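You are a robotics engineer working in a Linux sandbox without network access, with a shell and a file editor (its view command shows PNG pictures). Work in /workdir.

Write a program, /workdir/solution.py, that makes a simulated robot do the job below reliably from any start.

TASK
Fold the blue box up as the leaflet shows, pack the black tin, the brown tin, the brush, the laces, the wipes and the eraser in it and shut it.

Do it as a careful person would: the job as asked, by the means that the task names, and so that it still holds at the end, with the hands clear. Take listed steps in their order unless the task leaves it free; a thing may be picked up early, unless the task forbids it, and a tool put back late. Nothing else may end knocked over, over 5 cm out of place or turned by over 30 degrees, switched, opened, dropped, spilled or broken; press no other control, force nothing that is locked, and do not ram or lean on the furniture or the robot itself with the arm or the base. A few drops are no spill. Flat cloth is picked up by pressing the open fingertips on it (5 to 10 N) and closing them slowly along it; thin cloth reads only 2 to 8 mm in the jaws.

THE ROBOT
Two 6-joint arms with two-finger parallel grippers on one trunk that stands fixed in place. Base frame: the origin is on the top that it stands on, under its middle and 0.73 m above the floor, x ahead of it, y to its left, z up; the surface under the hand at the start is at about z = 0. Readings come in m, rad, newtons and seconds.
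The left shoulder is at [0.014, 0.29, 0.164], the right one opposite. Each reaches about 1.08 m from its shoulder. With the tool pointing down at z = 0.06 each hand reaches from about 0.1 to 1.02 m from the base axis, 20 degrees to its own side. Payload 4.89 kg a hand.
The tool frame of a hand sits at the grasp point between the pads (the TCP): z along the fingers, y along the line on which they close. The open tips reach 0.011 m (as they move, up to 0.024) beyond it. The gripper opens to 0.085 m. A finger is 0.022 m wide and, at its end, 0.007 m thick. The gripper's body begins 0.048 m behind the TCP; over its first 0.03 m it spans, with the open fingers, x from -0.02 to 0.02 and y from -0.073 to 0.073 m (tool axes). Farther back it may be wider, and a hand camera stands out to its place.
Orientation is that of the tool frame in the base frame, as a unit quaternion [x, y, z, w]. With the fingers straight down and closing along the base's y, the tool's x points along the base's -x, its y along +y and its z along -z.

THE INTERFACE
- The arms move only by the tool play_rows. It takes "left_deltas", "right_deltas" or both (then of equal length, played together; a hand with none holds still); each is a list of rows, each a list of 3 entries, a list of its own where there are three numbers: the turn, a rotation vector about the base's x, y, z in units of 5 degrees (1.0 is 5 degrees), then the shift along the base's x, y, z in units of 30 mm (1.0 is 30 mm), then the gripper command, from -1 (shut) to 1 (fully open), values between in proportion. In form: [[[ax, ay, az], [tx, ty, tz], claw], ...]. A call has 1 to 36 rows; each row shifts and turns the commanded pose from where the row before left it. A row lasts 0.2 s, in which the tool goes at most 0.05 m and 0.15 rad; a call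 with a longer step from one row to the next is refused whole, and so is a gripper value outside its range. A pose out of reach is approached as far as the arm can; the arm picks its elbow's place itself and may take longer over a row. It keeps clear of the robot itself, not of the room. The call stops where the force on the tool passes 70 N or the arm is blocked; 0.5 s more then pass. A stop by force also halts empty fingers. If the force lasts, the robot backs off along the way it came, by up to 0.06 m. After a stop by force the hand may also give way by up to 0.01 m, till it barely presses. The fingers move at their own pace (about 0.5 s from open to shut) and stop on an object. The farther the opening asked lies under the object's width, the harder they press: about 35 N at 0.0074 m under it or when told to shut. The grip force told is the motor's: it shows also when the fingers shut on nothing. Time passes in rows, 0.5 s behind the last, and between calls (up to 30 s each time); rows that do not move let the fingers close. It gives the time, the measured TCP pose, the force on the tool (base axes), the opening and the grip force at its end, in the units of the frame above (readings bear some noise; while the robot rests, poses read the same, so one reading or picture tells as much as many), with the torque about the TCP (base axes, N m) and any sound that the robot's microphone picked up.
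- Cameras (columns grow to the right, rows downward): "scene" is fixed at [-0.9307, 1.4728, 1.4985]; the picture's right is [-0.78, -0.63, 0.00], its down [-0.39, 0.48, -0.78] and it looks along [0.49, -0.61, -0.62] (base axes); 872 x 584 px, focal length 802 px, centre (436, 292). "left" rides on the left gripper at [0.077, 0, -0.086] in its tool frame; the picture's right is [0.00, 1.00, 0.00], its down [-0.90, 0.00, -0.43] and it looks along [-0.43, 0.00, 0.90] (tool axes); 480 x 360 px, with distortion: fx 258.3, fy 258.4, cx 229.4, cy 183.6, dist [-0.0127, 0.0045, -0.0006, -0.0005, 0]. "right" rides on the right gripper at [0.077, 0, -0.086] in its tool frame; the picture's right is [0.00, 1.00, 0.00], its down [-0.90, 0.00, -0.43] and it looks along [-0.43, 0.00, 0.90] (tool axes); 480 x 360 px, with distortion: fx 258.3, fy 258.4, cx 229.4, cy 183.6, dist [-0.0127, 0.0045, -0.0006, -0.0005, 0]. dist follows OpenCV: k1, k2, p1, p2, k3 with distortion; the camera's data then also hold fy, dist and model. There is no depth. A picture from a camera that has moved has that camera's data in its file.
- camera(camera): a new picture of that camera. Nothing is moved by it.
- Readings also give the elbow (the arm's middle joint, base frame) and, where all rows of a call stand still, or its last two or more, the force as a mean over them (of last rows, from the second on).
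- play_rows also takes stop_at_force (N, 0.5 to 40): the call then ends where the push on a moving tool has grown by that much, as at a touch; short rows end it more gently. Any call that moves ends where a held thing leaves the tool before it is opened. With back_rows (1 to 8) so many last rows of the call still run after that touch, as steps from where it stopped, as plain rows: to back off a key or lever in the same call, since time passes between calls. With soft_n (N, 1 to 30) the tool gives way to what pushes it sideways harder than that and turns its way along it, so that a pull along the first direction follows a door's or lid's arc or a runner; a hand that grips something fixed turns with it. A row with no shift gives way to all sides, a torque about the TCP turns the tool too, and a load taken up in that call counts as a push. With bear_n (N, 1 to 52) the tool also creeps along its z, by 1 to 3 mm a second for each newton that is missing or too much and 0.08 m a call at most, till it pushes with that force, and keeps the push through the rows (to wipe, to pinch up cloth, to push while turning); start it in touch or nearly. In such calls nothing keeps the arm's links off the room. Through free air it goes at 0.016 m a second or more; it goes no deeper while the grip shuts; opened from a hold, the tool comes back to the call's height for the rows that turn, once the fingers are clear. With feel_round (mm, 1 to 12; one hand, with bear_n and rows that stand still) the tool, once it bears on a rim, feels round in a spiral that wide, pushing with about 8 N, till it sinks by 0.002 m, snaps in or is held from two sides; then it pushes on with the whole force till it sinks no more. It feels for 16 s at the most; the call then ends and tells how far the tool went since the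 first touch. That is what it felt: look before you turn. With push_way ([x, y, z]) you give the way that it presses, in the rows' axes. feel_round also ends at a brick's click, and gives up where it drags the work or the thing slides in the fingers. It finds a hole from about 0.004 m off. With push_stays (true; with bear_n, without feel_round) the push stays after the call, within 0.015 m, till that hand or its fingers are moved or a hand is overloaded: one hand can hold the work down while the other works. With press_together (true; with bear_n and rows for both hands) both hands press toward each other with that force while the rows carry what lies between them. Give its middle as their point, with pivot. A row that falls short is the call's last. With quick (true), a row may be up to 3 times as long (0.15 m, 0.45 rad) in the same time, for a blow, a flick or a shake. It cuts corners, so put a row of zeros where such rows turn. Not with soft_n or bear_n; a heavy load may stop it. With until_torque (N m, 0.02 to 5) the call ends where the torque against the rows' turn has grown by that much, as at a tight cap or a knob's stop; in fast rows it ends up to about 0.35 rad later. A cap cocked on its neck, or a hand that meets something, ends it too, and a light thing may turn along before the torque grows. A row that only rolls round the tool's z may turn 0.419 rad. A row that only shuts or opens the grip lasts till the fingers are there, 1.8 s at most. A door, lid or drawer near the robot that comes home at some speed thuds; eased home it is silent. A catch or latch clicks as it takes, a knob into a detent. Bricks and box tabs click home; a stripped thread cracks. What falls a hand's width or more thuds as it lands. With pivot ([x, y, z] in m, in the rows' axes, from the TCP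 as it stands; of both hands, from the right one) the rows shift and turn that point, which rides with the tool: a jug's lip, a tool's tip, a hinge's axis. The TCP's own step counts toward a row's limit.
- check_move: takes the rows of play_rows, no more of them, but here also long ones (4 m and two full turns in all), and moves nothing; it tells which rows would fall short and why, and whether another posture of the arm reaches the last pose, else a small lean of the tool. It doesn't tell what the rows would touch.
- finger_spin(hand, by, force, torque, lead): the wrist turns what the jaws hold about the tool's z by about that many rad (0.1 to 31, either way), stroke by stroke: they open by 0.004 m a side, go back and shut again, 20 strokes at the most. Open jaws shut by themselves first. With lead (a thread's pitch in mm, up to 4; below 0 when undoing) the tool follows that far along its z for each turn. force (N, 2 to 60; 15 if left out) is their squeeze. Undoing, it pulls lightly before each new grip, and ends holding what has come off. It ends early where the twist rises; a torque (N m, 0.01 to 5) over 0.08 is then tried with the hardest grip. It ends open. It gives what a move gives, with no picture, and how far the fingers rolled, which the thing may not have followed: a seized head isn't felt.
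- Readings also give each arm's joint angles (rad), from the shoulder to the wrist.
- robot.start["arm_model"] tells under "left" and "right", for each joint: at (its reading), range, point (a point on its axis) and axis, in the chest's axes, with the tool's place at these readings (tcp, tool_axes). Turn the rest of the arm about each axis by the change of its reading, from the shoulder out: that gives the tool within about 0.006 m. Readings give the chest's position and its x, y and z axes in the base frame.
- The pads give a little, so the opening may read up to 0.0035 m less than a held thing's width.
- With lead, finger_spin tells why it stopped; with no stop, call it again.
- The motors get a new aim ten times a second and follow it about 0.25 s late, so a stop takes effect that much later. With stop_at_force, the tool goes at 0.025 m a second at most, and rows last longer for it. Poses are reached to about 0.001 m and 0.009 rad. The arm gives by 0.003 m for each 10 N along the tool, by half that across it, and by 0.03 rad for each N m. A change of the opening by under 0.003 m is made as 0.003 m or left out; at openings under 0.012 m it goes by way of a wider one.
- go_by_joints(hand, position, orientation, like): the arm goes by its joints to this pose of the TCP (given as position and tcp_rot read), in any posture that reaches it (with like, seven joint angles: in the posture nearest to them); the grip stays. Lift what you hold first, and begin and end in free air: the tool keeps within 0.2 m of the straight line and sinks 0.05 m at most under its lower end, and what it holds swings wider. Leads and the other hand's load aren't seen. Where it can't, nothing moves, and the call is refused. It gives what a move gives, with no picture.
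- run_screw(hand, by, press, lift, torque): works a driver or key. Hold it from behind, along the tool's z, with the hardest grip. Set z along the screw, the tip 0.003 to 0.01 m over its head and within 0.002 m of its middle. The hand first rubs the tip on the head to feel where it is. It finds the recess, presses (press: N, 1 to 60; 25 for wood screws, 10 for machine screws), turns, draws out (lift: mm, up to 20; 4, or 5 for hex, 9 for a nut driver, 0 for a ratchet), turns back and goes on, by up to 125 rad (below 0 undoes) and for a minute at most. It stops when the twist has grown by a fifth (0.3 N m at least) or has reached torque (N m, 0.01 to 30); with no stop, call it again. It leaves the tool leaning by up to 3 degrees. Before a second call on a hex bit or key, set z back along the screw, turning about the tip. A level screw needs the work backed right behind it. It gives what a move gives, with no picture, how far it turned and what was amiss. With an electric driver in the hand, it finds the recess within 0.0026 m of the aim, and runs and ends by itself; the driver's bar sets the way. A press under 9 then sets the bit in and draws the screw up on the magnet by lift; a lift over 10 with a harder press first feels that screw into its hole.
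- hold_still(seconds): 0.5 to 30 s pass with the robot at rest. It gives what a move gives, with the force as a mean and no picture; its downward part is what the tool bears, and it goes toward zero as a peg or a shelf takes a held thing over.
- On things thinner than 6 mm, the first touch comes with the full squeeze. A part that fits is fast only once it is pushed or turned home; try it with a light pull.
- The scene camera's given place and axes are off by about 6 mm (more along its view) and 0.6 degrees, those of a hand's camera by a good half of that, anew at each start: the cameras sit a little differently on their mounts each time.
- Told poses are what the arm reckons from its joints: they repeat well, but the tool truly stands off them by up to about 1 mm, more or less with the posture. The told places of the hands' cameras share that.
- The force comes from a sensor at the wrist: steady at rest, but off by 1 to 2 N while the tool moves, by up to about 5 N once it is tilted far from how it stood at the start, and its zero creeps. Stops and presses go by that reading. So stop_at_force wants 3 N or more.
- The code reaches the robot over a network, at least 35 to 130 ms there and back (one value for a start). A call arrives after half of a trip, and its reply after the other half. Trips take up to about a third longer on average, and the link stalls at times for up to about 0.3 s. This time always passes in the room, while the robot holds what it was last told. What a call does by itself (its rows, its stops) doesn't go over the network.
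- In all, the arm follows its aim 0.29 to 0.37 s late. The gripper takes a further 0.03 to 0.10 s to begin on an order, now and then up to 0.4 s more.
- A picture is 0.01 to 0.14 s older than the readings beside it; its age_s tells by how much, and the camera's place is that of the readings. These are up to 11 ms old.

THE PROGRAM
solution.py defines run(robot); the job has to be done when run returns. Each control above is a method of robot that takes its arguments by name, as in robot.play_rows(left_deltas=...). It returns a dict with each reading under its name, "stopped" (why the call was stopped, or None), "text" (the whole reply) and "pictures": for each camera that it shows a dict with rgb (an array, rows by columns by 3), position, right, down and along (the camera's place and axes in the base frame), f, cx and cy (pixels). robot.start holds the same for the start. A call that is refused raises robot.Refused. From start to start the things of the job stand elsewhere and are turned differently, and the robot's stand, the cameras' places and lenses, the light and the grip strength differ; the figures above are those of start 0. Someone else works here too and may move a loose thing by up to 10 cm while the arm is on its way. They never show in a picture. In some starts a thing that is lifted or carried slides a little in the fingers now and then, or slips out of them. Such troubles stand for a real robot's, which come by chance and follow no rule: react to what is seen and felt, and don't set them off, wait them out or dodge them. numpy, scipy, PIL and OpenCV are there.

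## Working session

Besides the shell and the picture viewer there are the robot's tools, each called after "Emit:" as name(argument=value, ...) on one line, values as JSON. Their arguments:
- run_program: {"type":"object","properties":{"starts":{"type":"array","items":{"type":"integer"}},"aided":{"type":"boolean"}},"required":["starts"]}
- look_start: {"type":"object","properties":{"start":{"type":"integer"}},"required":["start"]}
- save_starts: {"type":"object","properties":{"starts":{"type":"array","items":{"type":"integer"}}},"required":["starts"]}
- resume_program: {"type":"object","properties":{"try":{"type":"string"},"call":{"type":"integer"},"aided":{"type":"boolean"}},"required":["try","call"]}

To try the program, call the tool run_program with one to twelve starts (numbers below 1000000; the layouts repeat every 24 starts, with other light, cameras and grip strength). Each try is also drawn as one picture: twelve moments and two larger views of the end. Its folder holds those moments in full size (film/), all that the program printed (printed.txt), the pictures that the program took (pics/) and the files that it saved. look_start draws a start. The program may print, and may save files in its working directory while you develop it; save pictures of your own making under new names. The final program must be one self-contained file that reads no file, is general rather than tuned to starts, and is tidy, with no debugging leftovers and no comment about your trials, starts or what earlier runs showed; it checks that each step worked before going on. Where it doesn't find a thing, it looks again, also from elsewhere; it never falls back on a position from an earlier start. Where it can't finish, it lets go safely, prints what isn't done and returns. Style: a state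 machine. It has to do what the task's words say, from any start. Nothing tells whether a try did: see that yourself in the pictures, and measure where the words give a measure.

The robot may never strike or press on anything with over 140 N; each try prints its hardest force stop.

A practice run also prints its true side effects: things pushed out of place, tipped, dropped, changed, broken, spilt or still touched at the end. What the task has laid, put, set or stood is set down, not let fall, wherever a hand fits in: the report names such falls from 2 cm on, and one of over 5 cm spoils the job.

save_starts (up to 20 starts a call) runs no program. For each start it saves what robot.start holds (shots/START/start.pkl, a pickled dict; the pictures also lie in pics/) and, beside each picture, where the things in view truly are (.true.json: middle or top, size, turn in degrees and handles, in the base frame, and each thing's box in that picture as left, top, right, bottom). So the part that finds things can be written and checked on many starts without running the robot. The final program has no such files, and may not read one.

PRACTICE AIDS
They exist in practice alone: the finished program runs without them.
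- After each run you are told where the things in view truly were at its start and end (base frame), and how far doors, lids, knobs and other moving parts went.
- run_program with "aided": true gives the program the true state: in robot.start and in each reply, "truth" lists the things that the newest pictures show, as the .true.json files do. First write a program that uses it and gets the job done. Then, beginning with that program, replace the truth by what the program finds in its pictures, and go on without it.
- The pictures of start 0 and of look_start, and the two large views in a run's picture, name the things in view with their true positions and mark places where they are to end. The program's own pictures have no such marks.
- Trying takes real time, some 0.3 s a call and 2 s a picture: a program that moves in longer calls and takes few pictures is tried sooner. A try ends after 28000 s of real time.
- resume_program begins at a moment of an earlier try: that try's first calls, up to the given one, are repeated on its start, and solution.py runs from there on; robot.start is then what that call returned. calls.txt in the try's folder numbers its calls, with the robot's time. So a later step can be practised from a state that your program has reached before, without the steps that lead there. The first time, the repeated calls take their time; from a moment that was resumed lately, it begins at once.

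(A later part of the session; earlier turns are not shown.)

```bash
cd /workdir && ls && wc -l src/*.py dev/*.py
```

```text
__pycache__
dev
pics
runs
shots
solution.py
src
start0
   275 src/a_rig.py
   160 src/b_things.py
   216 src/c_room.py
   675 src/d_plans.py
   441 src/e_sight.py
   248 src/f_cell.py
   147 src/g_job.py
    25 dev/b_arm_old.py
     7 dev/build.py
     3 dev/cfg.py
    25 dev/data.py
    54 dev/dbg.py
    16 dev/e1.py
    21 dev/e10.py
    26 dev/e11.py
    24 dev/e12.py
    33 dev/e13.py
    35 dev/e14.py
    21 dev/e15.py
    34 dev/e16.py
    54 dev/e17.py
     5 dev/e18.py
    11 dev/e19.py
    25 dev/e2.py
    17 dev/e20.py
    18 dev/e21.py
    13 dev/e22.py
    12 dev/e23.py
     5 dev/e24.py
    18 dev/e25.py
    19 dev/e26.py
    19 dev/e27.py
    20 dev/e28.py
    13 dev/e29.py
    20 dev/e3.py
    24 dev/e30.py
    19 dev/e31.py
    15 dev/e32.py
    26 dev/e33.py
    29 dev/e34.py
    13 dev/e35.py
    17 dev/e36.py
    20 dev/e37.py
    13 dev/e38.py
    15 dev/e39.py
    19 dev/e4.py
    44 dev/e40.py
    27 dev/e41.py
    31 dev/e42.py
    14 dev/e43.py
    33 dev/e44.py
    26 dev/e45.py
    22 dev/e5.py
    24 dev/e6.py
    24 dev/e7.py
    32 dev/e8.py
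    16 dev/e9.py
     7 dev/ed.py
    84 dev/f1.py
    23 dev/fake.py
    29 dev/layouts.py
    71 dev/lib.py
    35 dev/lib2.py
   108 dev/log.py
    27 dev/logs.py
    15 dev/mont.py
    20 dev/ortho.py
    40 dev/pack.py
     9 dev/resume.py
    24 dev/s1.py
    30 dev/s2.py
    34 dev/sim.py
     5 dev/x1.py
    42 dev/x2.py
    19 dev/x3.py
    15 dev/x4.py
    21 dev/x5.py
  3916 total
```

```bash
cd /workdir && cat src/a_rig.py src/b_things.py
```

```text
import copy
import itertools
import math
import re
from collections import Counter
from contextlib import suppress
from dataclasses import astuple, dataclass, field, replace
from enum import Enum
from functools import cached_property, partial

import cv2
import numpy as np
from scipy.spatial.transform import Rotation

UP = np.array([0.0, 0.0, 1.0])
DOWN = np.diag([-1.0, 1.0, -1.0])
OPEN = 0.085
FINGER_HALF = 0.011


class Trouble(Exception):
    """A step did not work out."""


class Bump(Trouble):
    """A hand met something."""


class NoWay(Trouble):
    """A hand finds no free way to a pose."""


class Slip(Trouble):
    """A held thing left the fingers."""


def turn(degrees):
    """Rotation about the vertical."""
    c, s = arc(1.0, degrees)
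    return np.array([[c, -s, 0.0], [s, c, 0.0], [0.0, 0.0, 1.0]])


def rotation(vector):
    """Rotation by a rotation vector in degrees."""
    return cv2.Rodrigues(np.radians(np.array(vector, float)))[0]


def arc(radius, degrees):
    return radius * math.cos(math.radians(degrees)), radius * math.sin(math.radians(degrees))


def heading(degrees):
    """Level unit vector."""
    return np.array([*arc(1.0, degrees), 0.0])


def wrap(degrees, period=360.0):
    return (degrees + period / 2) % period - period / 2


def tip_length(width):
    """How far the fingertips reach beyond the TCP at an opening."""
    return float(np.interp(width, [0, 0.02, 0.03, 0.04, 0.05, 0.06, 0.07, 0.078, 0.085],
                           [0.0239, 0.0241, 0.0236, 0.0226, 0.0211, 0.019, 0.0163, 0.0137, 0.011]))


@dataclass(frozen=True)
class Pose:
    """A hand's pose, given by a point at its fingertips.

    yaw turns the hand about the vertical (0: camera toward -x), lean tips its body toward a level
    direction (a vector as long as the angle, in degrees), and offset tells where the point lies
    from the middle of the fingertips, along the tool's x and y.
    """
    point: tuple
    yaw: float = 0.0
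    lean: tuple = (0.0, 0.0, 0.0)
    width: float = 0.0
    offset: tuple = (0.0, 0.0)

    @cached_property
    def axes(self):
        return rotation((-self.lean[1], self.lean[0], 0.0)) @ turn(self.yaw) @ DOWN

    @cached_property
    def lever(self):
        return np.array([*self.offset, tip_length(self.width)])

    @cached_property
    def tcp(self):
        return np.array(self.point) - self.axes @ self.lever

    def but(self, **changes):
        return replace(self, **changes)

    def at_height(self, z):
        return self.but(point=(self.point[0], self.point[1], z))

    def shifted(self, by):
        return self.but(point=np.array(self.point) + by)

    def backed(self, distance):
        return self.shifted(-distance * self.axes[:, 2])

    def opened(self, width):
        return self.like(self.but(width=width))

    def like(self, other):
        """The same tool pose, told by the opening and the point of another."""
        return self.but(point=self.tcp + self.axes @ other.lever, width=other.width, offset=other.offset)

    def toward(self, other, part):
        def mix(a, b):
            return np.array(a, float) * (1 - part) + np.array(b, float) * part
        return other.but(point=mix(self.point, other.point), yaw=float(mix(self.yaw, other.yaw)),
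                         lean=mix(self.lean, other.lean))


class Rig:
    """The two arms, in a frame mirrored so that hand A is on the +y side, where the box's lid lies."""

    def __init__(self, robot):
        self.robot = robot
        self.reply, self.sounds = robot.start, ""
        self.set_sides(False)

    def set_sides(self, mirrored):
        self.mirrored = mirrored
        self.mirror = np.diag([1.0, -1.0 if mirrored else 1.0, 1.0])
        self.side = dict(zip("AB", ("right", "left") if mirrored else ("left", "right")))
        self.aim = {}
        for hand in "AB":
            self.aim[hand] = Pose((0, 0, 0), width=min(OPEN, self.opening(hand)))
            self.sync(hand)

    def note(self, reply):
        self.reply = reply
        self.sounds += reply.get("heard") or ""

    def read(self, hand, name):
        return np.array(self.reply[f"{self.side[hand]}_{name}"], float)

    def opening(self, hand):
        return float(self.read(hand, "grip_width"))

    def force(self, hand):
        return self.mirror @ self.read(hand, "contact_force")

    def measured(self, hand):
        """Where a hand is, told like the pose that it was last sent to."""
        axes = self.mirror @ Rotation.from_quat(self.read(hand, "tcp_rot")).as_matrix() @ self.mirror
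        back = -axes[:, 2]
        level = math.hypot(back[0], back[1])
        lean = np.array([back[0], back[1], 0.0]) * math.degrees(math.atan2(level, back[2])) / max(level, 1e-9)
        flat = Pose((0, 0, 0), 0.0, lean).axes.T @ axes
        joints = self.read(hand, "joint angles")
        rough = math.degrees(joints[0] - joints[6]) * (1 if hand == "B" else -1)
        yaw = rough + wrap(-math.degrees(math.atan2(flat[1, 0], flat[0, 0])) - rough)
        aim = self.aim[hand]
        point = self.mirror @ self.read(hand, "position") + axes @ aim.lever
        return aim.but(point=point, yaw=yaw, lean=lean)

    def sync(self, *hands):
        """Let the next move start from where the hands are."""
        for hand in hands:
            self.aim[hand] = self.measured(hand)

    def steps(self, ways, step, swing):
        """Cut the hands' ways (lists of poses, played together) into steps of one row each."""
        now = {hand: self.aim[hand] for hand in ways}
        steps = []
        for leg in range(max(len(way) for way in ways.values())):
            goals = {hand: way[min(leg, len(way) - 1)] for hand, way in ways.items()}
            now = {hand: now[hand].like(goals[hand]) for hand in ways}
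            count = 1
            for hand, goal in goals.items():
                angle = abs(goal.yaw - now[hand].yaw) + np.linalg.norm(np.subtract(goal.lean, now[hand].lean))
                shift = np.linalg.norm(np.subtract(goal.point, now[hand].point))
                count = max(count, math.ceil(angle / swing), math.ceil(shift / step))
            steps += [{hand: now[hand].toward(goals[hand], (i + 1) / count) for hand in ways} for i in range(count)]
            now = goals
        return steps

    def rows(self, steps):
        rows = {}
        for hand in steps[0]:
            poses = [self.aim[hand]] + [step[hand] for step in steps]
            rows[f"{self.side[hand]}_deltas"] = [
                [(Rotation.from_matrix(self.mirror @ b.axes @ a.axes.T @ self.mirror).as_rotvec(True) / 5).tolist(),
                 (self.mirror @ (b.tcp - a.tcp) / 0.03).tolist(), min(1.0, 2 * b.width / OPEN - 1)]
                for a, b in zip(poses, poses[1:])]
        return rows

    def go(self, step=0.04, swing=8.0, rest=0, guard=None, carrying=False, **ways):
        """Move the hands through poses.

        step (m) and swing (degrees) are the most for one row, rest is a number of still rows at the
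        end, and guard a force at which the move ends with a Bump.
        """
        ways = {hand: [way] if isinstance(way, Pose) else list(way) for hand, way in ways.items()}
        steps = self.steps(ways, step, swing)
        steps += steps[-1:] * rest
        options = {"stop_at_force": guard} if guard else {}
        while steps:
            part, steps = steps[:36], steps[36:]
            self.note(self.robot.play_rows(**self.rows(part), **options))
            self.aim.update(part[-1])
            stopped = self.reply["stopped"]
            if not stopped and "out of reach" in self.reply["text"]:
                stopped = "a pose was out of reach"
            if stopped:
                self.sync("A", "B")
                row = re.search(r"row (\d+)", stopped)
                if "left the tool" not in stopped:
                    raise (Bump if "force" in stopped else Trouble)(stopped)
                if carrying or not row:
                    raise Slip(stopped)
                steps = part[int(row.group(1)) - 1:] + steps
                steps = self.steps({hand: [pose] for hand, pose in steps[0].items()}, step, swing) + steps[1:]

    def allows(self, hand, way):
        """Whether the robot finds every pose along a way in reach."""
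        steps = self.steps({hand: way}, 0.08, 30.0)
        steps = steps[::-math.ceil(len(steps) / 36)][::-1]
        try:
            return "fall short" not in self.robot.check_move(**self.rows(steps))["text"]
        except self.robot.Refused:
            return False

    def grip(self, hand, width, rest=2, **options):
        """Open or shut a hand where it is."""
        self.go(**{hand: self.aim[hand].opened(width)}, rest=rest, **options)

    def bear(self, hand, pose, give):
        """Press at a pose, by aiming beyond it by as much as the arm is to give."""
        self.go(**{hand: pose.shifted(-give)}, step=0.002, rest=2)

    def heard(self, sound):
        return sound in self.sounds

    def wait(self, seconds):
        self.note(self.robot.hold_still(seconds=seconds))

    def require(self, condition, complaint):
        if not condition:
            raise Trouble(complaint)


@dataclass(frozen=True)
class Place:
    """A frame on the table."""
    x: float
    y: float
    yaw: float

    def at(self, x, y, z=0.0):
        return np.array([self.x, self.y, 0.0]) + turn(self.yaw) @ (x, y, z)

    def local(self, points):
        return (np.array(points) - (self.x, self.y, 0.0)) @ turn(self.yaw)

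    def way(self, degrees):
        return heading(self.yaw + degrees)

    def frame(self, x, y, yaw=0.0):
        """A frame that is given within this one."""
        return Place(*self.at(x, y)[:2], self.yaw + yaw)

    def toward(self, other, part):
        return Place(self.x + part * (other.x - self.x), self.y + part * (other.y - self.y),
                     self.yaw + part * (other.yaw - self.yaw))

    def apart(self, other, lever=0.15):
        """How far two frames differ, a turn counted at the end of a lever."""
        return math.hypot(self.x - other.x, self.y - other.y) + lever * math.radians(abs(self.yaw - other.yaw))


# ---------------------------------------------------------------------------------------------
# The things. The box's frame lies in the middle of its floor, with y toward the lid.

CARD = 0.003
FLOOR_X, FLOOR_Y = 0.1065, 0.0865
WALL = 0.0535
LID = 0.163


@dataclass(frozen=True)
class Panel:
    """A panel of the flat blank: it turns up about a hinge line, from which it lies toward out."""
    parent: str
    hinge: tuple
    out: float
    outline: tuple


def blank():
    def both(half):
        return tuple(half) + tuple((-x, y) for x, y in half[::-1])

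    panels = {
        "floor": Panel("", (0, 0), 0, both([(0.1065, -0.0865), (0.1065, 0.0865)])),
        "front wall": Panel("floor", (0, -0.0865), -90, both([(0.1065, -0.1395), (0.1065, -0.0865)])),
        "wall top": Panel("front wall", (0, -0.1395), -90, both([(0.1032, -0.148), (0.1032, -0.138)])),
        "inner wall": Panel("wall top", (0, -0.1465), -90, both([
            (0.043, -0.1972), (0.045, -0.2002), (0.074, -0.2002), (0.076, -0.1972), (0.101, -0.1972),
            (0.1032, -0.1465)])),
        "back wall": Panel("floor", (0, 0.0865), 90, both([(0.1065, 0.0865), (0.1065, 0.14)])),
        "lid": Panel("back wall", (0, 0.14), 90, both([(0.1016, 0.14), (0.1016, 0.303)])),
        "flap": Panel("lid", (0, 0.303), 90, both([(0.0973, 0.303), (0.0858, 0.348)])),
    }
    side = [(0.1065, -0.0835), (0.1595, -0.0835), (0.1595, 0.0835), (0.1065, 0.0835)]
    ear = [(0.11, 0.0835), (0.1576, 0.0835), (0.1576, 0.124), (0.1473, 0.1429), (0.11, 0.1429)]
    wing = [(0.1016, 0.1456), (0.1186, 0.1531), (0.1328, 0.1682), (0.143, 0.186), (0.1466, 0.201),
            (0.1466, 0.2793), (0.1016, 0.2968)]
    for name, sx, out in (("far", 1, 0), ("near", -1, 180)):
        panels[f"{name} side"] = Panel("floor", (sx * 0.1065, 0), out, tuple((sx * x, y) for x, y in side))
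        panels[f"{name} wing"] = Panel("lid", (sx * 0.1016, 0.235), out, tuple((sx * x, y) for x, y in wing))
        for end, sy in (("front", -1), ("back", 1)):
            panels[f"{name} {end} ear"] = Panel(f"{name} side", (sx * 0.134, sy * 0.0835), sy * 90,
                                                tuple((sx * x, sy * y) for x, y in ear))
    return panels


PANELS = blank()


@dataclass(frozen=True)
class Carton:
    """The box: where its floor lies, and how far each panel is turned up (degrees)."""
    place: Place
    angles: dict = field(default_factory=dict)

    def angle(self, name):
        return self.angles.get(name, 0.0)

    def bent(self, angles):
        return Carton(self.place, {**self.angles, **angles})

    def moved(self, place):
        return Carton(place, self.angles)

    @cached_property
    def frames(self):
        """For each panel the rotation and the shift that take its flat coordinates into the room."""
        frames = {"floor": (turn(self.place.yaw), self.place.at(0, 0))}
        for name, panel in PANELS.items():
            if panel.parent:
                axes, origin = frames[panel.parent]
                bend = rotation(heading(panel.out - 90) * self.angle(name))
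                hinge = np.array([*panel.hinge, CARD / 2])
                frames[name] = axes @ bend, origin + axes @ (hinge - bend @ hinge)
        return frames

    def corners(self, name, z=CARD / 2):
        axes, origin = self.frames[name]
        return np.array([(*xy, z) for xy in PANELS[name].outline]) @ axes.T + origin

    def rim(self):
        """Points along the edges of all panels."""
        points = []
        for name in PANELS:
            corners = self.corners(name)
            for a, b in zip(corners, np.roll(corners, 1, axis=0)):
                points.append(np.linspace(a, b, math.ceil(np.linalg.norm(b - a) / 0.02), endpoint=False))
        return np.concatenate(points)

    def distance(self, points):
        """How far points are from the nearest panel that does not lie flat."""
        gaps = [np.full(len(points), 1.0)]
        for name, (axes, origin) in self.frames.items():
            if axes[2, 2] < 0.999 or abs(origin[2]) > 0.002:
                low, high = np.min(PANELS[name].outline, axis=0), np.max(PANELS[name].outline, axis=0)
                gaps.append(block_distance((points - origin) @ axes, (*low, 0.0), (*high, CARD)))
        return np.min(gaps, axis=0)


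@dataclass(frozen=True)
class Kind:
    """A thing to pack: its size, its colour, its place in the box and whether it is taken by its ends."""
    length: float
    width: float
    height: float
    colour: str
    slot: Place
    by_ends: bool = False

    @property
    def round(self):
        return self.length == self.width

    @cached_property
    def marks(self):
        """Points round the item (a tin: on its label's ring) in its own frame, and the outward normals there."""
        if self.round:
            normals = np.array([heading(a) for a in range(0, 360, 6)])
            return normals * 0.022, normals
        points, normals = [], []
        for side in range(4):
            out, along = (self.width, self.length) if side % 2 else (self.length, self.width)
            for t in np.linspace(0.003 - along / 2, along / 2 - 0.003, round(along / 0.003)):
                points.append(turn(90 * side) @ (out / 2, t, 0.0))
                normals.append(heading(90 * side))
        return np.array(points), np.array(normals)

    def rim(self, place):
        """Points round the item, where it lies at a place."""
        points, normals = self.marks
        return place.at(0.0, 0.0, 0.01) + (normals * self.width / 2 if self.round else points) @ turn(place.yaw).T


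KINDS = {
    "black tin": Kind(0.052, 0.052, 0.021, "metal", Place(-0.064, 0.028, 0.0)),
    "brown tin": Kind(0.052, 0.052, 0.021, "metal", Place(0.04, -0.036, 90.0)),
    "brush": Kind(0.092, 0.032, 0.023, "wood", Place(-0.04, -0.034, 0.0)),
    "laces": Kind(0.075, 0.030, 0.018, "red", Place(0.037, 0.036, 90.0)),
    "wipes": Kind(0.066, 0.044, 0.020, "green", Place(-0.008, 0.038, 90.0), by_ends=True),
    "eraser": Kind(0.052, 0.030, 0.018, "white", Place(0.075, 0.028, 90.0), by_ends=True),
}


def block_distance(points, low, high):
    beyond = np.maximum(np.array(low) - points, points - np.array(high))
    return np.linalg.norm(np.maximum(beyond, 0), axis=1) + np.minimum(beyond.max(axis=1), 0)


def post_distance(points, x, y, radius, top):
    beyond = np.stack([np.hypot(points[:, 0] - x, points[:, 1] - y) - radius, points[:, 2] - top], axis=1)
    return np.linalg.norm(np.maximum(beyond, 0), axis=1) + np.minimum(beyond.max(axis=1), 0)


def item_distance(points, kind, place):
    if kind.round:
        return post_distance(points, place.x, place.y, kind.width / 2, kind.height)
    half = np.array([kind.length / 2, kind.width / 2, kind.height])
    return block_distance(place.local(points), -half, half)
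```

```bash
cd /workdir && cat src/c_room.py src/f_cell.py
```

```text
# ---------------------------------------------------------------------------------------------
# Room to move. Hands and arms are covered with balls (rows of x, y, z, radius).

ARM_BASE = np.array([0.06, -0.42, 0.164])
TABLE_BACK = -0.025
CAMERA, CAMERA_BALL = np.array([0.077, 0.0, -0.086]), 0.023
LEAFLET_HALF, LEAFLET_DEPTH, LEAFLET_TOP, LEAFLET_LEAN = 0.21, 0.193, 0.265, 30.0
RESTS = {"A": [Pose((0.27, 0.31, 0.24), -90.0), Pose((0.36, 0.44, 0.33), -45.0)],
         "B": [Pose((0.28, -0.29, 0.2), 90.0), Pose((0.36, -0.44, 0.33), 45.0)]}


def other(hand):
    return "B" if hand == "A" else "A"


def hand_balls(pose):
    """The balls of a hand; the first four are its fingertips."""
    half = pose.width / 2
    balls = [(x, s * (half + 0.005), 0.005, 0.005) for x in (-0.007, 0.007) for s in (-1, 1)]
    for s in (-1, 1):
        balls += [(x, s * (half + 0.0065), h, 0.007) for x in (-0.005, 0.005) for h in (0.014, 0.028)]
        balls += [(0, s * (0.9 * half + 0.016), 0.054, 0.016), (0, s * (0.25 * half + 0.042), 0.088, 0.021),
                  (0.08, s * 0.018, 0.122, CAMERA_BALL)]
    balls += [(-0.04, 0, 0.12, 0.02), (0, 0, 0.11, 0.04), (0, 0, 0.16, 0.044), (0, 0, 0.21, 0.048)]
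    balls = np.array(balls)
    local = balls[:, :3] * (1, 1, -1) + (0, 0, pose.lever[2])
    return np.c_[pose.tcp + local @ pose.axes.T, balls[:, 3]]


def arm_swing(wrist):
    """The first joint's angle for a wrist point, told from arm B's base."""
    return math.degrees(math.atan2(wrist[1], wrist[0]) - math.asin(0.134 / max(math.hypot(*wrist[:2]), 0.135)))


def unwound(hand, pose):
    """The same pose, with the yaw that keeps the last joint nearest the middle of its range."""
    side = -1.0 if hand == "A" else 1.0
    swing = side * arm_swing((pose.tcp - 0.242 * pose.axes[:, 2]) * (1, side, 1) - ARM_BASE)
    return pose.but(yaw=swing + wrap(pose.yaw - swing))


def arm_balls(hand, pose):
    """The balls of an arm (the first eight are its upper arm), and how well it reaches the pose (m)."""
    flip = np.array([1.0, -1.0 if hand == "A" else 1.0, 1.0])
    axes = pose.axes * flip[:, None] * flip
    wrist = pose.tcp * flip - 0.242 * axes[:, 2] - ARM_BASE
    radius = math.hypot(wrist[0], wrist[1])
    swing = arm_swing(wrist)
    ahead, across = heading(swing), heading(swing + 90)
    link = (axes[:, 2] @ ahead) * UP - axes[2, 2] * ahead
    knuckle = wrist - 0.0997 * link / np.linalg.norm(link)
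    out, high = knuckle @ ahead, knuckle[2]
    span = math.hypot(out, high)
    raised = math.atan2(out, high) - math.acos(min(1.0, (0.425 ** 2 + span ** 2 - 0.392 ** 2) / (0.85 * span)))
    elbow = 0.425 * (math.sin(raised) * ahead + math.cos(raised) * UP)
    parts = np.linspace(0, 1, 8)[:, None]
    points = np.concatenate([0.131 * across + parts * (elbow + 0.007 * across),
                             (elbow + 0.007 * across) * (1 - parts) + (knuckle - 0.127 * across) * parts,
                             [knuckle - 0.06 * across, knuckle, (knuckle + wrist) / 2, wrist]])
    radii = [0.06] + [0.052] * 6 + [0.06, 0.058] + [0.043] * 6 + [0.05] * 5
    roll = abs(pose.yaw * flip[1] - swing)
    reach = min(span - 0.15, 0.79 - span, radius - 0.19, ARM_BASE[0] + points[7, 0] + 0.26, (178 - roll) / 400,
                (86 - swing) / 400)
    return np.c_[(ARM_BASE + points) * flip, radii], reach


def body_balls(hand, pose):
    return np.concatenate([hand_balls(pose), arm_balls(hand, pose)[0]])


def own_gap(balls, shoulder):
    """How far a hand's and its wrist's balls stay off the room that the robot keeps free round their arm's base."""
    base = ARM_BASE * (1, -np.sign(shoulder[1]), 1)
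    spare = 0.085 + 1.32 * balls[:, 3]
    return min((np.linalg.norm(balls[:, :3] - shoulder, axis=1) - spare + 0.02 * (balls[:, 3] == CAMERA_BALL)).min(),
               (post_distance(balls[:, :3], base[0], base[1], 0.0, base[2]) - spare).min())


FAR_BALLS = {hand: body_balls(hand, rests[-1]) for hand, rests in RESTS.items()}


def ball_gap(a, b):
    return float((np.linalg.norm(a[:, None, :3] - b[None, :, :3], axis=2) - a[:, None, 3] - b[None, :, 3]).min())


def robot_distance(points):
    """How far points are from the camera mast and from the arms' bases."""
    return np.min([post_distance(points, 0, 0, 0.05, 0.045), post_distance(points, 0, 0, 0.018, 2.0),
                   block_distance(points, (-0.13, -0.027, 0.09), (0.07, 0.027, 0.112)),
                   post_distance(points, ARM_BASE[0], ARM_BASE[1], 0.075, 0.23),
                   post_distance(points, ARM_BASE[0], -ARM_BASE[1], 0.075, 0.23)], axis=0)


@dataclass(frozen=True)
class Room:
    """What stands on the table, the grasp in which an item is carried, and how often the task in hand has failed.

    The leaflet's frame lies on its foot line, with x pointing behind it.
    """
    leaflet: Place = None
    carton: Carton = None
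    items: dict = field(default_factory=dict)
    load: "Grasp" = None
    retry: int = 0

    def varied(self, choices):
        """Choices in their order, or, where that has failed twice, in another one."""
        order = np.random.default_rng(self.retry).permutation(len(choices))
        return choices if self.retry < 2 else [choices[index] for index in order]

    def but(self, **changes):
        return replace(self, **changes)

    def without(self, *names):
        return self.but(items={name: place for name, place in self.items.items() if name not in names})

    def having(self, items):
        return self.but(items={**self.items, **items})

    def distance(self, points):
        """How far points are from the leaflet, the items and the box."""
        gaps = [np.full(len(points), 1.0)]
        if self.leaflet:
            u, v, z = self.leaflet.local(points).T
            face = arc(1.0, LEAFLET_LEAN)[1] * z - arc(1.0, LEAFLET_LEAN)[0] * u
            beside = np.abs(v) - LEAFLET_HALF
            front = np.max([face, -u, z - LEAFLET_TOP, u - LEAFLET_DEPTH], axis=0)
            gaps.append(np.where((front > 0) & (beside > 0), np.hypot(front, beside), np.maximum(front, beside)))
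        gaps += [item_distance(points, KINDS[name], place) for name, place in self.items.items()]
        if self.carton:
            gaps.append(self.carton.distance(points))
        return np.min(gaps, axis=0)

    def level(self, kind, place):
        """The height of what an item would lie on at a place."""
        x, y, _ = np.abs(self.carton.place.local(place.at(0, 0)))
        under = [KINDS[name].height for name, lying in self.items.items()
                 if item_distance(kind.rim(place), KINDS[name], lying).min() < -0.002]
        return CARD * (x < FLOOR_X and y < FLOOR_Y) + max(under, default=0.0)

    def gap(self, beside=None, **poses):
        """The least clearance or reach to spare (m) of hands at poses.

        A hand that is not given stands at the pose beside, or else at its farthest rest.
        """
        gaps, bodies = [], []
        for hand in "AB":
            if hand not in poses:
                bodies.append(body_balls(hand, beside) if beside else FAR_BALLS[hand])
                continue
            pose = poses[hand]
            fingers = hand_balls(pose)
            arm, reach = arm_balls(hand, pose)
            load = [self.load.balls(pose)] if self.load and hand == "B" else []
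            balls, upper = np.concatenate([fingers, arm[3:], *load]), fingers[fingers[:, 3] > 0.01]
            near = np.minimum(robot_distance(balls[:, :3]), self.distance(balls[:, :3])) - balls[:, 3]
            gaps += [reach, near.min(), (upper[:, 2] - upper[:, 3]).min(), ball_gap(fingers, arm[:8]),
                     own_gap(np.concatenate([fingers, arm[16:]]), arm[0, :3]),
                     max(pose.point[0] - TABLE_BACK, pose.point[2] * 10)]
            bodies.append(np.concatenate([fingers, arm]))
        return float(min(ball_gap(*bodies) - 0.008, *gaps))

    def least_gap(self, moments, floor=-1.0, beside=None):
        """The least gap over moments (each a dict of poses); it gives up below floor."""
        least = 1.0
        for poses in moments:
            least = min(least, self.gap(beside, **poses))
            if least < floor:
                break
        return least

    def carton_gap(self, carton):
        """Clearance of the box at a place. Card that lies flat passes under the robot's feet."""
        rim = carton.rim()
        gaps = np.r_[self.but(carton=None).distance(rim), robot_distance(rim[rim[:, 2] > 0.012])]
        return float(gaps.min())


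def best_of(choices, gap_of, enough):
    """The first choice with enough clearance, or else the one with the most; gives (choice, gap)."""
    best, most = None, -1.0
    for choice in choices:
        gap = gap_of(choice, most)
        if gap > most:
            best, most = choice, gap
        if most >= enough:
            break
    return best, most


def routes(hand, start, goal):
    """Ways from one pose to another: up, across (straight or through open room) and down."""
    low = max(start.point[2], goal.point[2])
    for z in [low] + [z for z in (0.1, 0.15, 0.22, 0.3, 0.36) if z > low + 0.01]:
        a, b = start.at_height(z), goal.at_height(z)
        yield [a, b, goal]
        yield [a, b.but(yaw=a.yaw, lean=a.lean), b, goal]
        yield [a, a.but(yaw=b.yaw, lean=b.lean), b, goal]
        for x, y in ((0.22, 0.12), (0.27, 0.24), (0.33, 0.33)):
            via = a.but(point=(x, y if hand == "A" else -y, z), lean=(0.0, 0.0, 0.0))
            yield [a, via, via.but(yaw=b.yaw), b, goal]


def sighting(hand, target, yaw, height, tilt=10.0, width=0.0):
    """A pose that holds the hand's camera at a height, with a target in the middle of its free view."""
    pose = Pose((0, 0, 0), yaw, heading(yaw) * tilt, width)
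    eye = np.array([target[0], target[1], height]) - heading(yaw) * height * math.tan(math.radians(11 - tilt))
    return unwound(hand, pose.but(point=eye - pose.axes @ (CAMERA - pose.lever)))


def sight_gap(hand, pose, target):
    """How far the line from a hand's camera to a target stays off the robot."""
    line = np.linspace(pose.tcp + pose.axes @ CAMERA, (target[0], target[1], 0.02), 16)
    return min(robot_distance(line).min(), ball_gap(np.c_[line, np.full(16, 0.017)], arm_balls(hand, pose)[0][:16]))


# ---------------------------------------------------------------------------------------------
# Moving about, looking and carrying.

TABLE = (-0.05, -0.58), (0.53, 0.45)
SURVEY = [("A", (0.13, 0.2), -90, 0.4, 10), ("B", (0.2, -0.15), 90, 0.42, 10), ("A", (0.27, 0.17), -180, 0.44, 5),
          ("B", (0.25, -0.38), 90, 0.46, 20), ("B", (0.15, 0.1), 0, 0.42, 25), ("B", (0.2, 0.05), 180, 0.4, 0)]
SEARCH = [("B", (0.33, -0.38), 90, 0.33), ("B", (0.16, -0.2), 0, 0.33), ("B", (0.36, -0.12), 0, 0.33),
          ("B", (0.03, -0.2), 90, 0.33), ("B", (0.24, -0.48), 45, 0.33)]


class Cell(Rig):
    """The robot among the things on the table."""

    def __init__(self, robot):
        super().__init__(robot)
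        self.room = Room()
        self.mounts = {hand: np.zeros(6) for hand in "AB"}
        self.doubted = False

    def doubt(self, condition, complaint):
        """Complain of what a glance shows, unless a closer look has just been taken on its account."""
        self.doubted = not condition and not self.doubted
        self.require(not self.doubted, complaint)

    def is_at(self, hand, pose):
        now = self.aim[hand]
        return (np.linalg.norm(now.tcp - pose.tcp) < 0.005 and np.abs(now.axes - pose.axes).max() < 0.03
                and now.width == pose.width)

    def travel(self, hand, goal, make_way=True):
        """Take a hand through free air to a pose."""
        if self.is_at(hand, goal):
            return
        room, start = self.room, self.aim[hand].like(goal)
        still = self.aim[other(hand)]

        def gap_of(way, floor):
            steps = self.steps({hand: way}, 0.025, 12.0)
            return room.least_gap(steps[::3] + steps[1::3] + steps[2::3], floor, still)

        enough = min(0.012, room.gap(still, **{hand: start}), max(room.gap(still, **{hand: goal}), LEAST)) - 0.002
        ways = list(routes(hand, start, goal))
        for _ in range(4):
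            way, gap = best_of(ways, gap_of, enough)
            if gap < min(enough - 0.004, LEAST):
                break
            if self.allows(hand, way):
                self.go(**{hand: way}, rest=1, carrying=room.load is not None)
                return self.sync(hand)
            ways = [w for w in ways if w is not way]
        if not make_way:
            raise NoWay(f"the {self.side[hand]} hand finds no free way")
        self.step_aside(other(hand), self.steps({hand: ways[0]}, 0.05, 30.0), make_way=False)
        self.travel(hand, goal, make_way=False)

    def step_aside(self, hand, moments, make_way=True):
        """Take a hand to a rest that leaves room for the other hand's poses."""
        def gap_of(rest, _):
            return min(self.room.gap(poses[other(hand)], **{hand: rest}) for poses in moments)

        rests = [rest.but(width=self.aim[hand].width) for rest in RESTS[hand]]
        self.travel(hand, best_of(rests, gap_of, 0.03)[0], make_way)

    def approach(self, **poses):
        """Bring the hands to where a piece of work begins, and see that the box has stayed."""
        order = sorted(poses, key=lambda hand: -self.room.gap(self.aim[other(hand)], **{hand: poses[hand]}))
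        for hands in (order, order[::-1], order):
            with suppress(NoWay):
                for hand in hands:
                    self.travel(hand, poses[hand])
            if all(self.is_at(hand, pose) for hand, pose in poses.items()):
                return self.glance(order)
        raise Trouble("the hands are in each other's way")

    def glance(self, hands):
        expected = self.room.carton
        carton, share = fit_carton([self.picture(hand) for hand in hands], expected)
        self.doubt(share > 0.35 and carton.place.apart(expected.place) < 0.011, "the box seems to have moved")

    def perform(self, work, gap):
        """Do a piece of work on the box."""
        box = self.room.carton.place
        self.require(gap > 0, "the hands have no room")
        moments = rehearse(work, box)
        for hand in "AB":
            if hand not in moments[-1]:
                self.step_aside(hand, moments)
        self.sounds = ""
        work(self, box)

    def picture(self, hand, level=0.0):
        """A view from where a hand is, of things that lie on a level."""
        picture = self.robot.camera(camera=self.side[hand])["pictures"][self.side[hand]]
        view = View(picture, self.mirror, hand, self.mounts[hand], robot_balls(self.aim, hand))
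        view.position -= level * UP
        return view

    def look(self, hand, target, yaw, height, tilt=10.0):
        """A view of a point on the table, from about a direction and a height."""
        poses = [sighting(hand, (target[0] + x, target[1] + y), yaw + by, height + up, tilt + more)
                 for by in (0, 30, -30, 60, -60, 90, -90) for up in (0.0, 0.08)
                 for x, y in ((0, 0), (0.04, 0), (0, -0.05), (0, 0.05), (0.04, -0.1), (0.04, 0.1)) for more in (0, 14, -14)]
        pose, _ = best_of(poses, lambda pose, _: min(self.room.gap(**{hand: pose}), sight_gap(hand, pose, target)), 0.02)
        self.step_aside(other(hand), [{hand: pose}])
        self.travel(hand, pose)
        return self.picture(hand)

    def survey(self):
        """Find the box, the leaflet and the items, and the cameras' errors along the way."""
        self.go(**{hand: self.aim[hand].at_height(0.38) for hand in "AB"})
        self.go(A=sighting("A", (0.22, 0.2), 0, 0.52, 22), B=sighting("B", (0.22, -0.2), 0, 0.52, 22), rest=1)
        for _ in range(2):
            views = [self.picture(hand) for hand in "AB"]
            carton = find_carton(views, Carton(Place(0.2, 0.0, 0.0)), range(-180, 180, 4), 0.36)
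            if abs(carton.place.yaw) <= 90:
                break
            self.set_sides(not self.mirrored)
        self.room = Room(carton=carton)
        views += [self.look(*sight) for sight in SURVEY]
        carton, share = fit_carton(views, carton, calibrate=True)
        self.require(share > 0.5, "the box is not found")
        self.room = Room(find_leaflet(views), carton)
        self.room = self.room.having(find_items(views, self.room, KINDS, (-0.05, -0.5), (0.52, 0.14)))

    def search(self, names):
        """Find items: where they were last seen, or else in views of the whole table."""
        known = {name: place for name, place in self.room.items.items() if name in names}
        self.room, views, retry = self.room.without(*names), [], self.room.retry
        for name, place in known.items():
            views.append(self.look("B", (place.x, place.y), 90 - 40 * (retry % 3), 0.27))
            seen = self.find_near(views[-1], name, place)
            self.room = self.room.having({name: seen} if seen else {})
        missing = [name for name in names if name not in self.room.items]
        if missing:
            above = ("B", self.room.carton.place.at(0, 0), 90, 0.33)
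            views += [self.look(hand, target, yaw - 30 * (retry % 3), *rest) for hand, target, yaw, *rest in SURVEY + SEARCH + [above]]
            self.room = self.room.having(find_items(views, self.room, missing, *TABLE, 1 - 0.08 * retry))
        self.require(set(names) <= set(self.room.items), "an item is not found")

    def see_box(self, expected, panel="floor", height=0.33):
        """Look at the box from both ends, with a panel well in view, and note where it lies. Gives the views."""
        box, hinge = expected.place, PANELS[panel].hinge[1]
        self.note_box(expected)
        views = [self.look("A", box.at(0.0, max(0.12, hinge - 0.04)), box.yaw - 90, height),
                 self.look("B", box.at(0.0, min(-0.03, hinge + 0.02)), box.yaw + 90, height)]
        carton, share = fit_carton(views, expected, [name for name in ("far side", "near side") if expected.angle(name) > 60])
        if share < 0.5:
            carton = max((carton, share), fit_carton(views, find_carton(views, expected, range(-60, 61, 4), 0.13)),
                         key=lambda fit: fit[1])[0]
        self.note_box(carton)
        return views

    def note_box(self, carton):
        """Note the box's place; what lies in it has gone along."""
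        old, new = self.room.carton.place, carton.place
        inside = {name: new.frame(*old.local(place.at(0, 0))[:2], place.yaw - old.yaw)
                  for name, place in self.room.items.items() if is_packed(self.room, name)}
        self.room = self.room.but(carton=carton).having(inside)

    def find_near(self, view, name, place):
        """Where an item lies that is expected at a place; None if it is not there."""
        middle = np.array([place.x, place.y])
        seen = find_items([view], self.room, [name], middle - 0.03, middle + 0.03, 0.7).get(name)
        return seen and replace(seen, yaw=place.yaw + (0.0 if KINDS[name].round else wrap(seen.yaw - place.yaw, 180)))

    def see_item(self, name, place):
        """Look for an item from where hand B hovers over it."""
        return self.find_near(self.picture("B", self.room.without(name).level(KINDS[name], place)), name, place)

    def holds(self):
        grasp = self.room.load
        return grasp is not None and abs(self.opening("B") - grasp.span + 0.001) < 0.005

    def take(self, name, grasp):
        """Pick an item up; gives where it lay."""
        place = self.room.items[name]
        self.travel("B", grasp.around(place).backed(HOVER))
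        seen = self.see_item(name, place)
        stayed = bool(seen) and seen.apart(place, 0.03) < 0.012
        self.doubt(stayed, f"the {name} seems to have moved")
        place = seen if stayed else place
        around = grasp.around(place).shifted(UP * self.room.without(name).level(grasp.kind, place))
        self.require(self.allows("B", [around]), f"the {name} is out of reach")
        self.go(B=around.backed(0.03))
        self.sync("B")
        self.go(B=around, step=0.005, guard=8)
        self.grip("B", grasp.span - 0.012)
        self.room = self.room.but(load=grasp)
        self.require(self.holds(), f"the {name} is not in the fingers")
        self.room = self.room.without(name)
        self.go(B=self.aim["B"].shifted(UP * 0.04), step=0.02, carrying=True)
        return place

    def put(self, name, place):
        """Set the carried item down, and see where it lies."""
        grasp = self.room.load
        level = self.room.level(grasp.kind, place)
        down = grasp.pose(place, level).opened(self.aim["B"].width)
        self.travel("B", down.shifted(UP * (0.07 if level else 0.04)))
        self.require(self.holds(), f"the {name} has slipped out")
        try:
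            self.go(B=down, step=0.005, guard=6, carrying=True)
        except Bump:
            self.require(self.measured("B").point[2] - down.point[2] < 0.008, f"something lies under the {name}")
        self.grip("B", grasp.span + 0.005)
        self.room = self.room.but(load=None).having({name: place})
        self.go(B=self.aim["B"].shifted(UP * HOVER), step=0.02, rest=1)
        seen = self.see_item(name, place)
        self.require(seen, f"the {name} is not seen where it was set down")
        self.room = self.room.having({name: seen})

    def carry(self, name, grasp, goal):
        """Take an item to a place; if it cannot be set down there, it goes back."""
        start = self.room.items[name]
        self.step_aside("A", [{"B": grasp.pose(start.toward(goal, part), HOVER)} for part in np.linspace(0, 1, 5)])
        start = self.take(name, grasp)
        try:
            self.put(name, goal)
        except Trouble:
            if self.holds():
                self.go(B=self.aim["B"].at_height(ABOVE), carrying=True)
                self.put(name, start)
            raise

    def push(self, name, work, spot):
        """Push an item to about a spot, and see where it has gone."""
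        self.perform(work, ENOUGH)
        self.room = self.room.having({name: spot})
        self.search([name])

    def let_go_all(self):
        """Set down what is carried, loosen the fingers and take the hands up."""
        play = 0.012 if self.room.load else 0.05
        if self.holds():
            with suppress(Trouble):
                self.go(B=self.aim["B"].at_height(0.004), step=0.005, guard=6)
        self.room = self.room.but(load=None)
        self.wait(0.5)
        self.sync("A", "B")
        for hand in "AB":
            with suppress(Trouble):
                if self.opening(hand) > self.aim[hand].width + 0.001:
                    self.grip(hand, min(OPEN, self.opening(hand) + play))
                back = self.aim[hand].backed(0.03)
                if back.point[2] < 0.17:
                    self.go(**{hand: [back, back.at_height(max(back.point[2], 0.14))]}, step=0.015)
```

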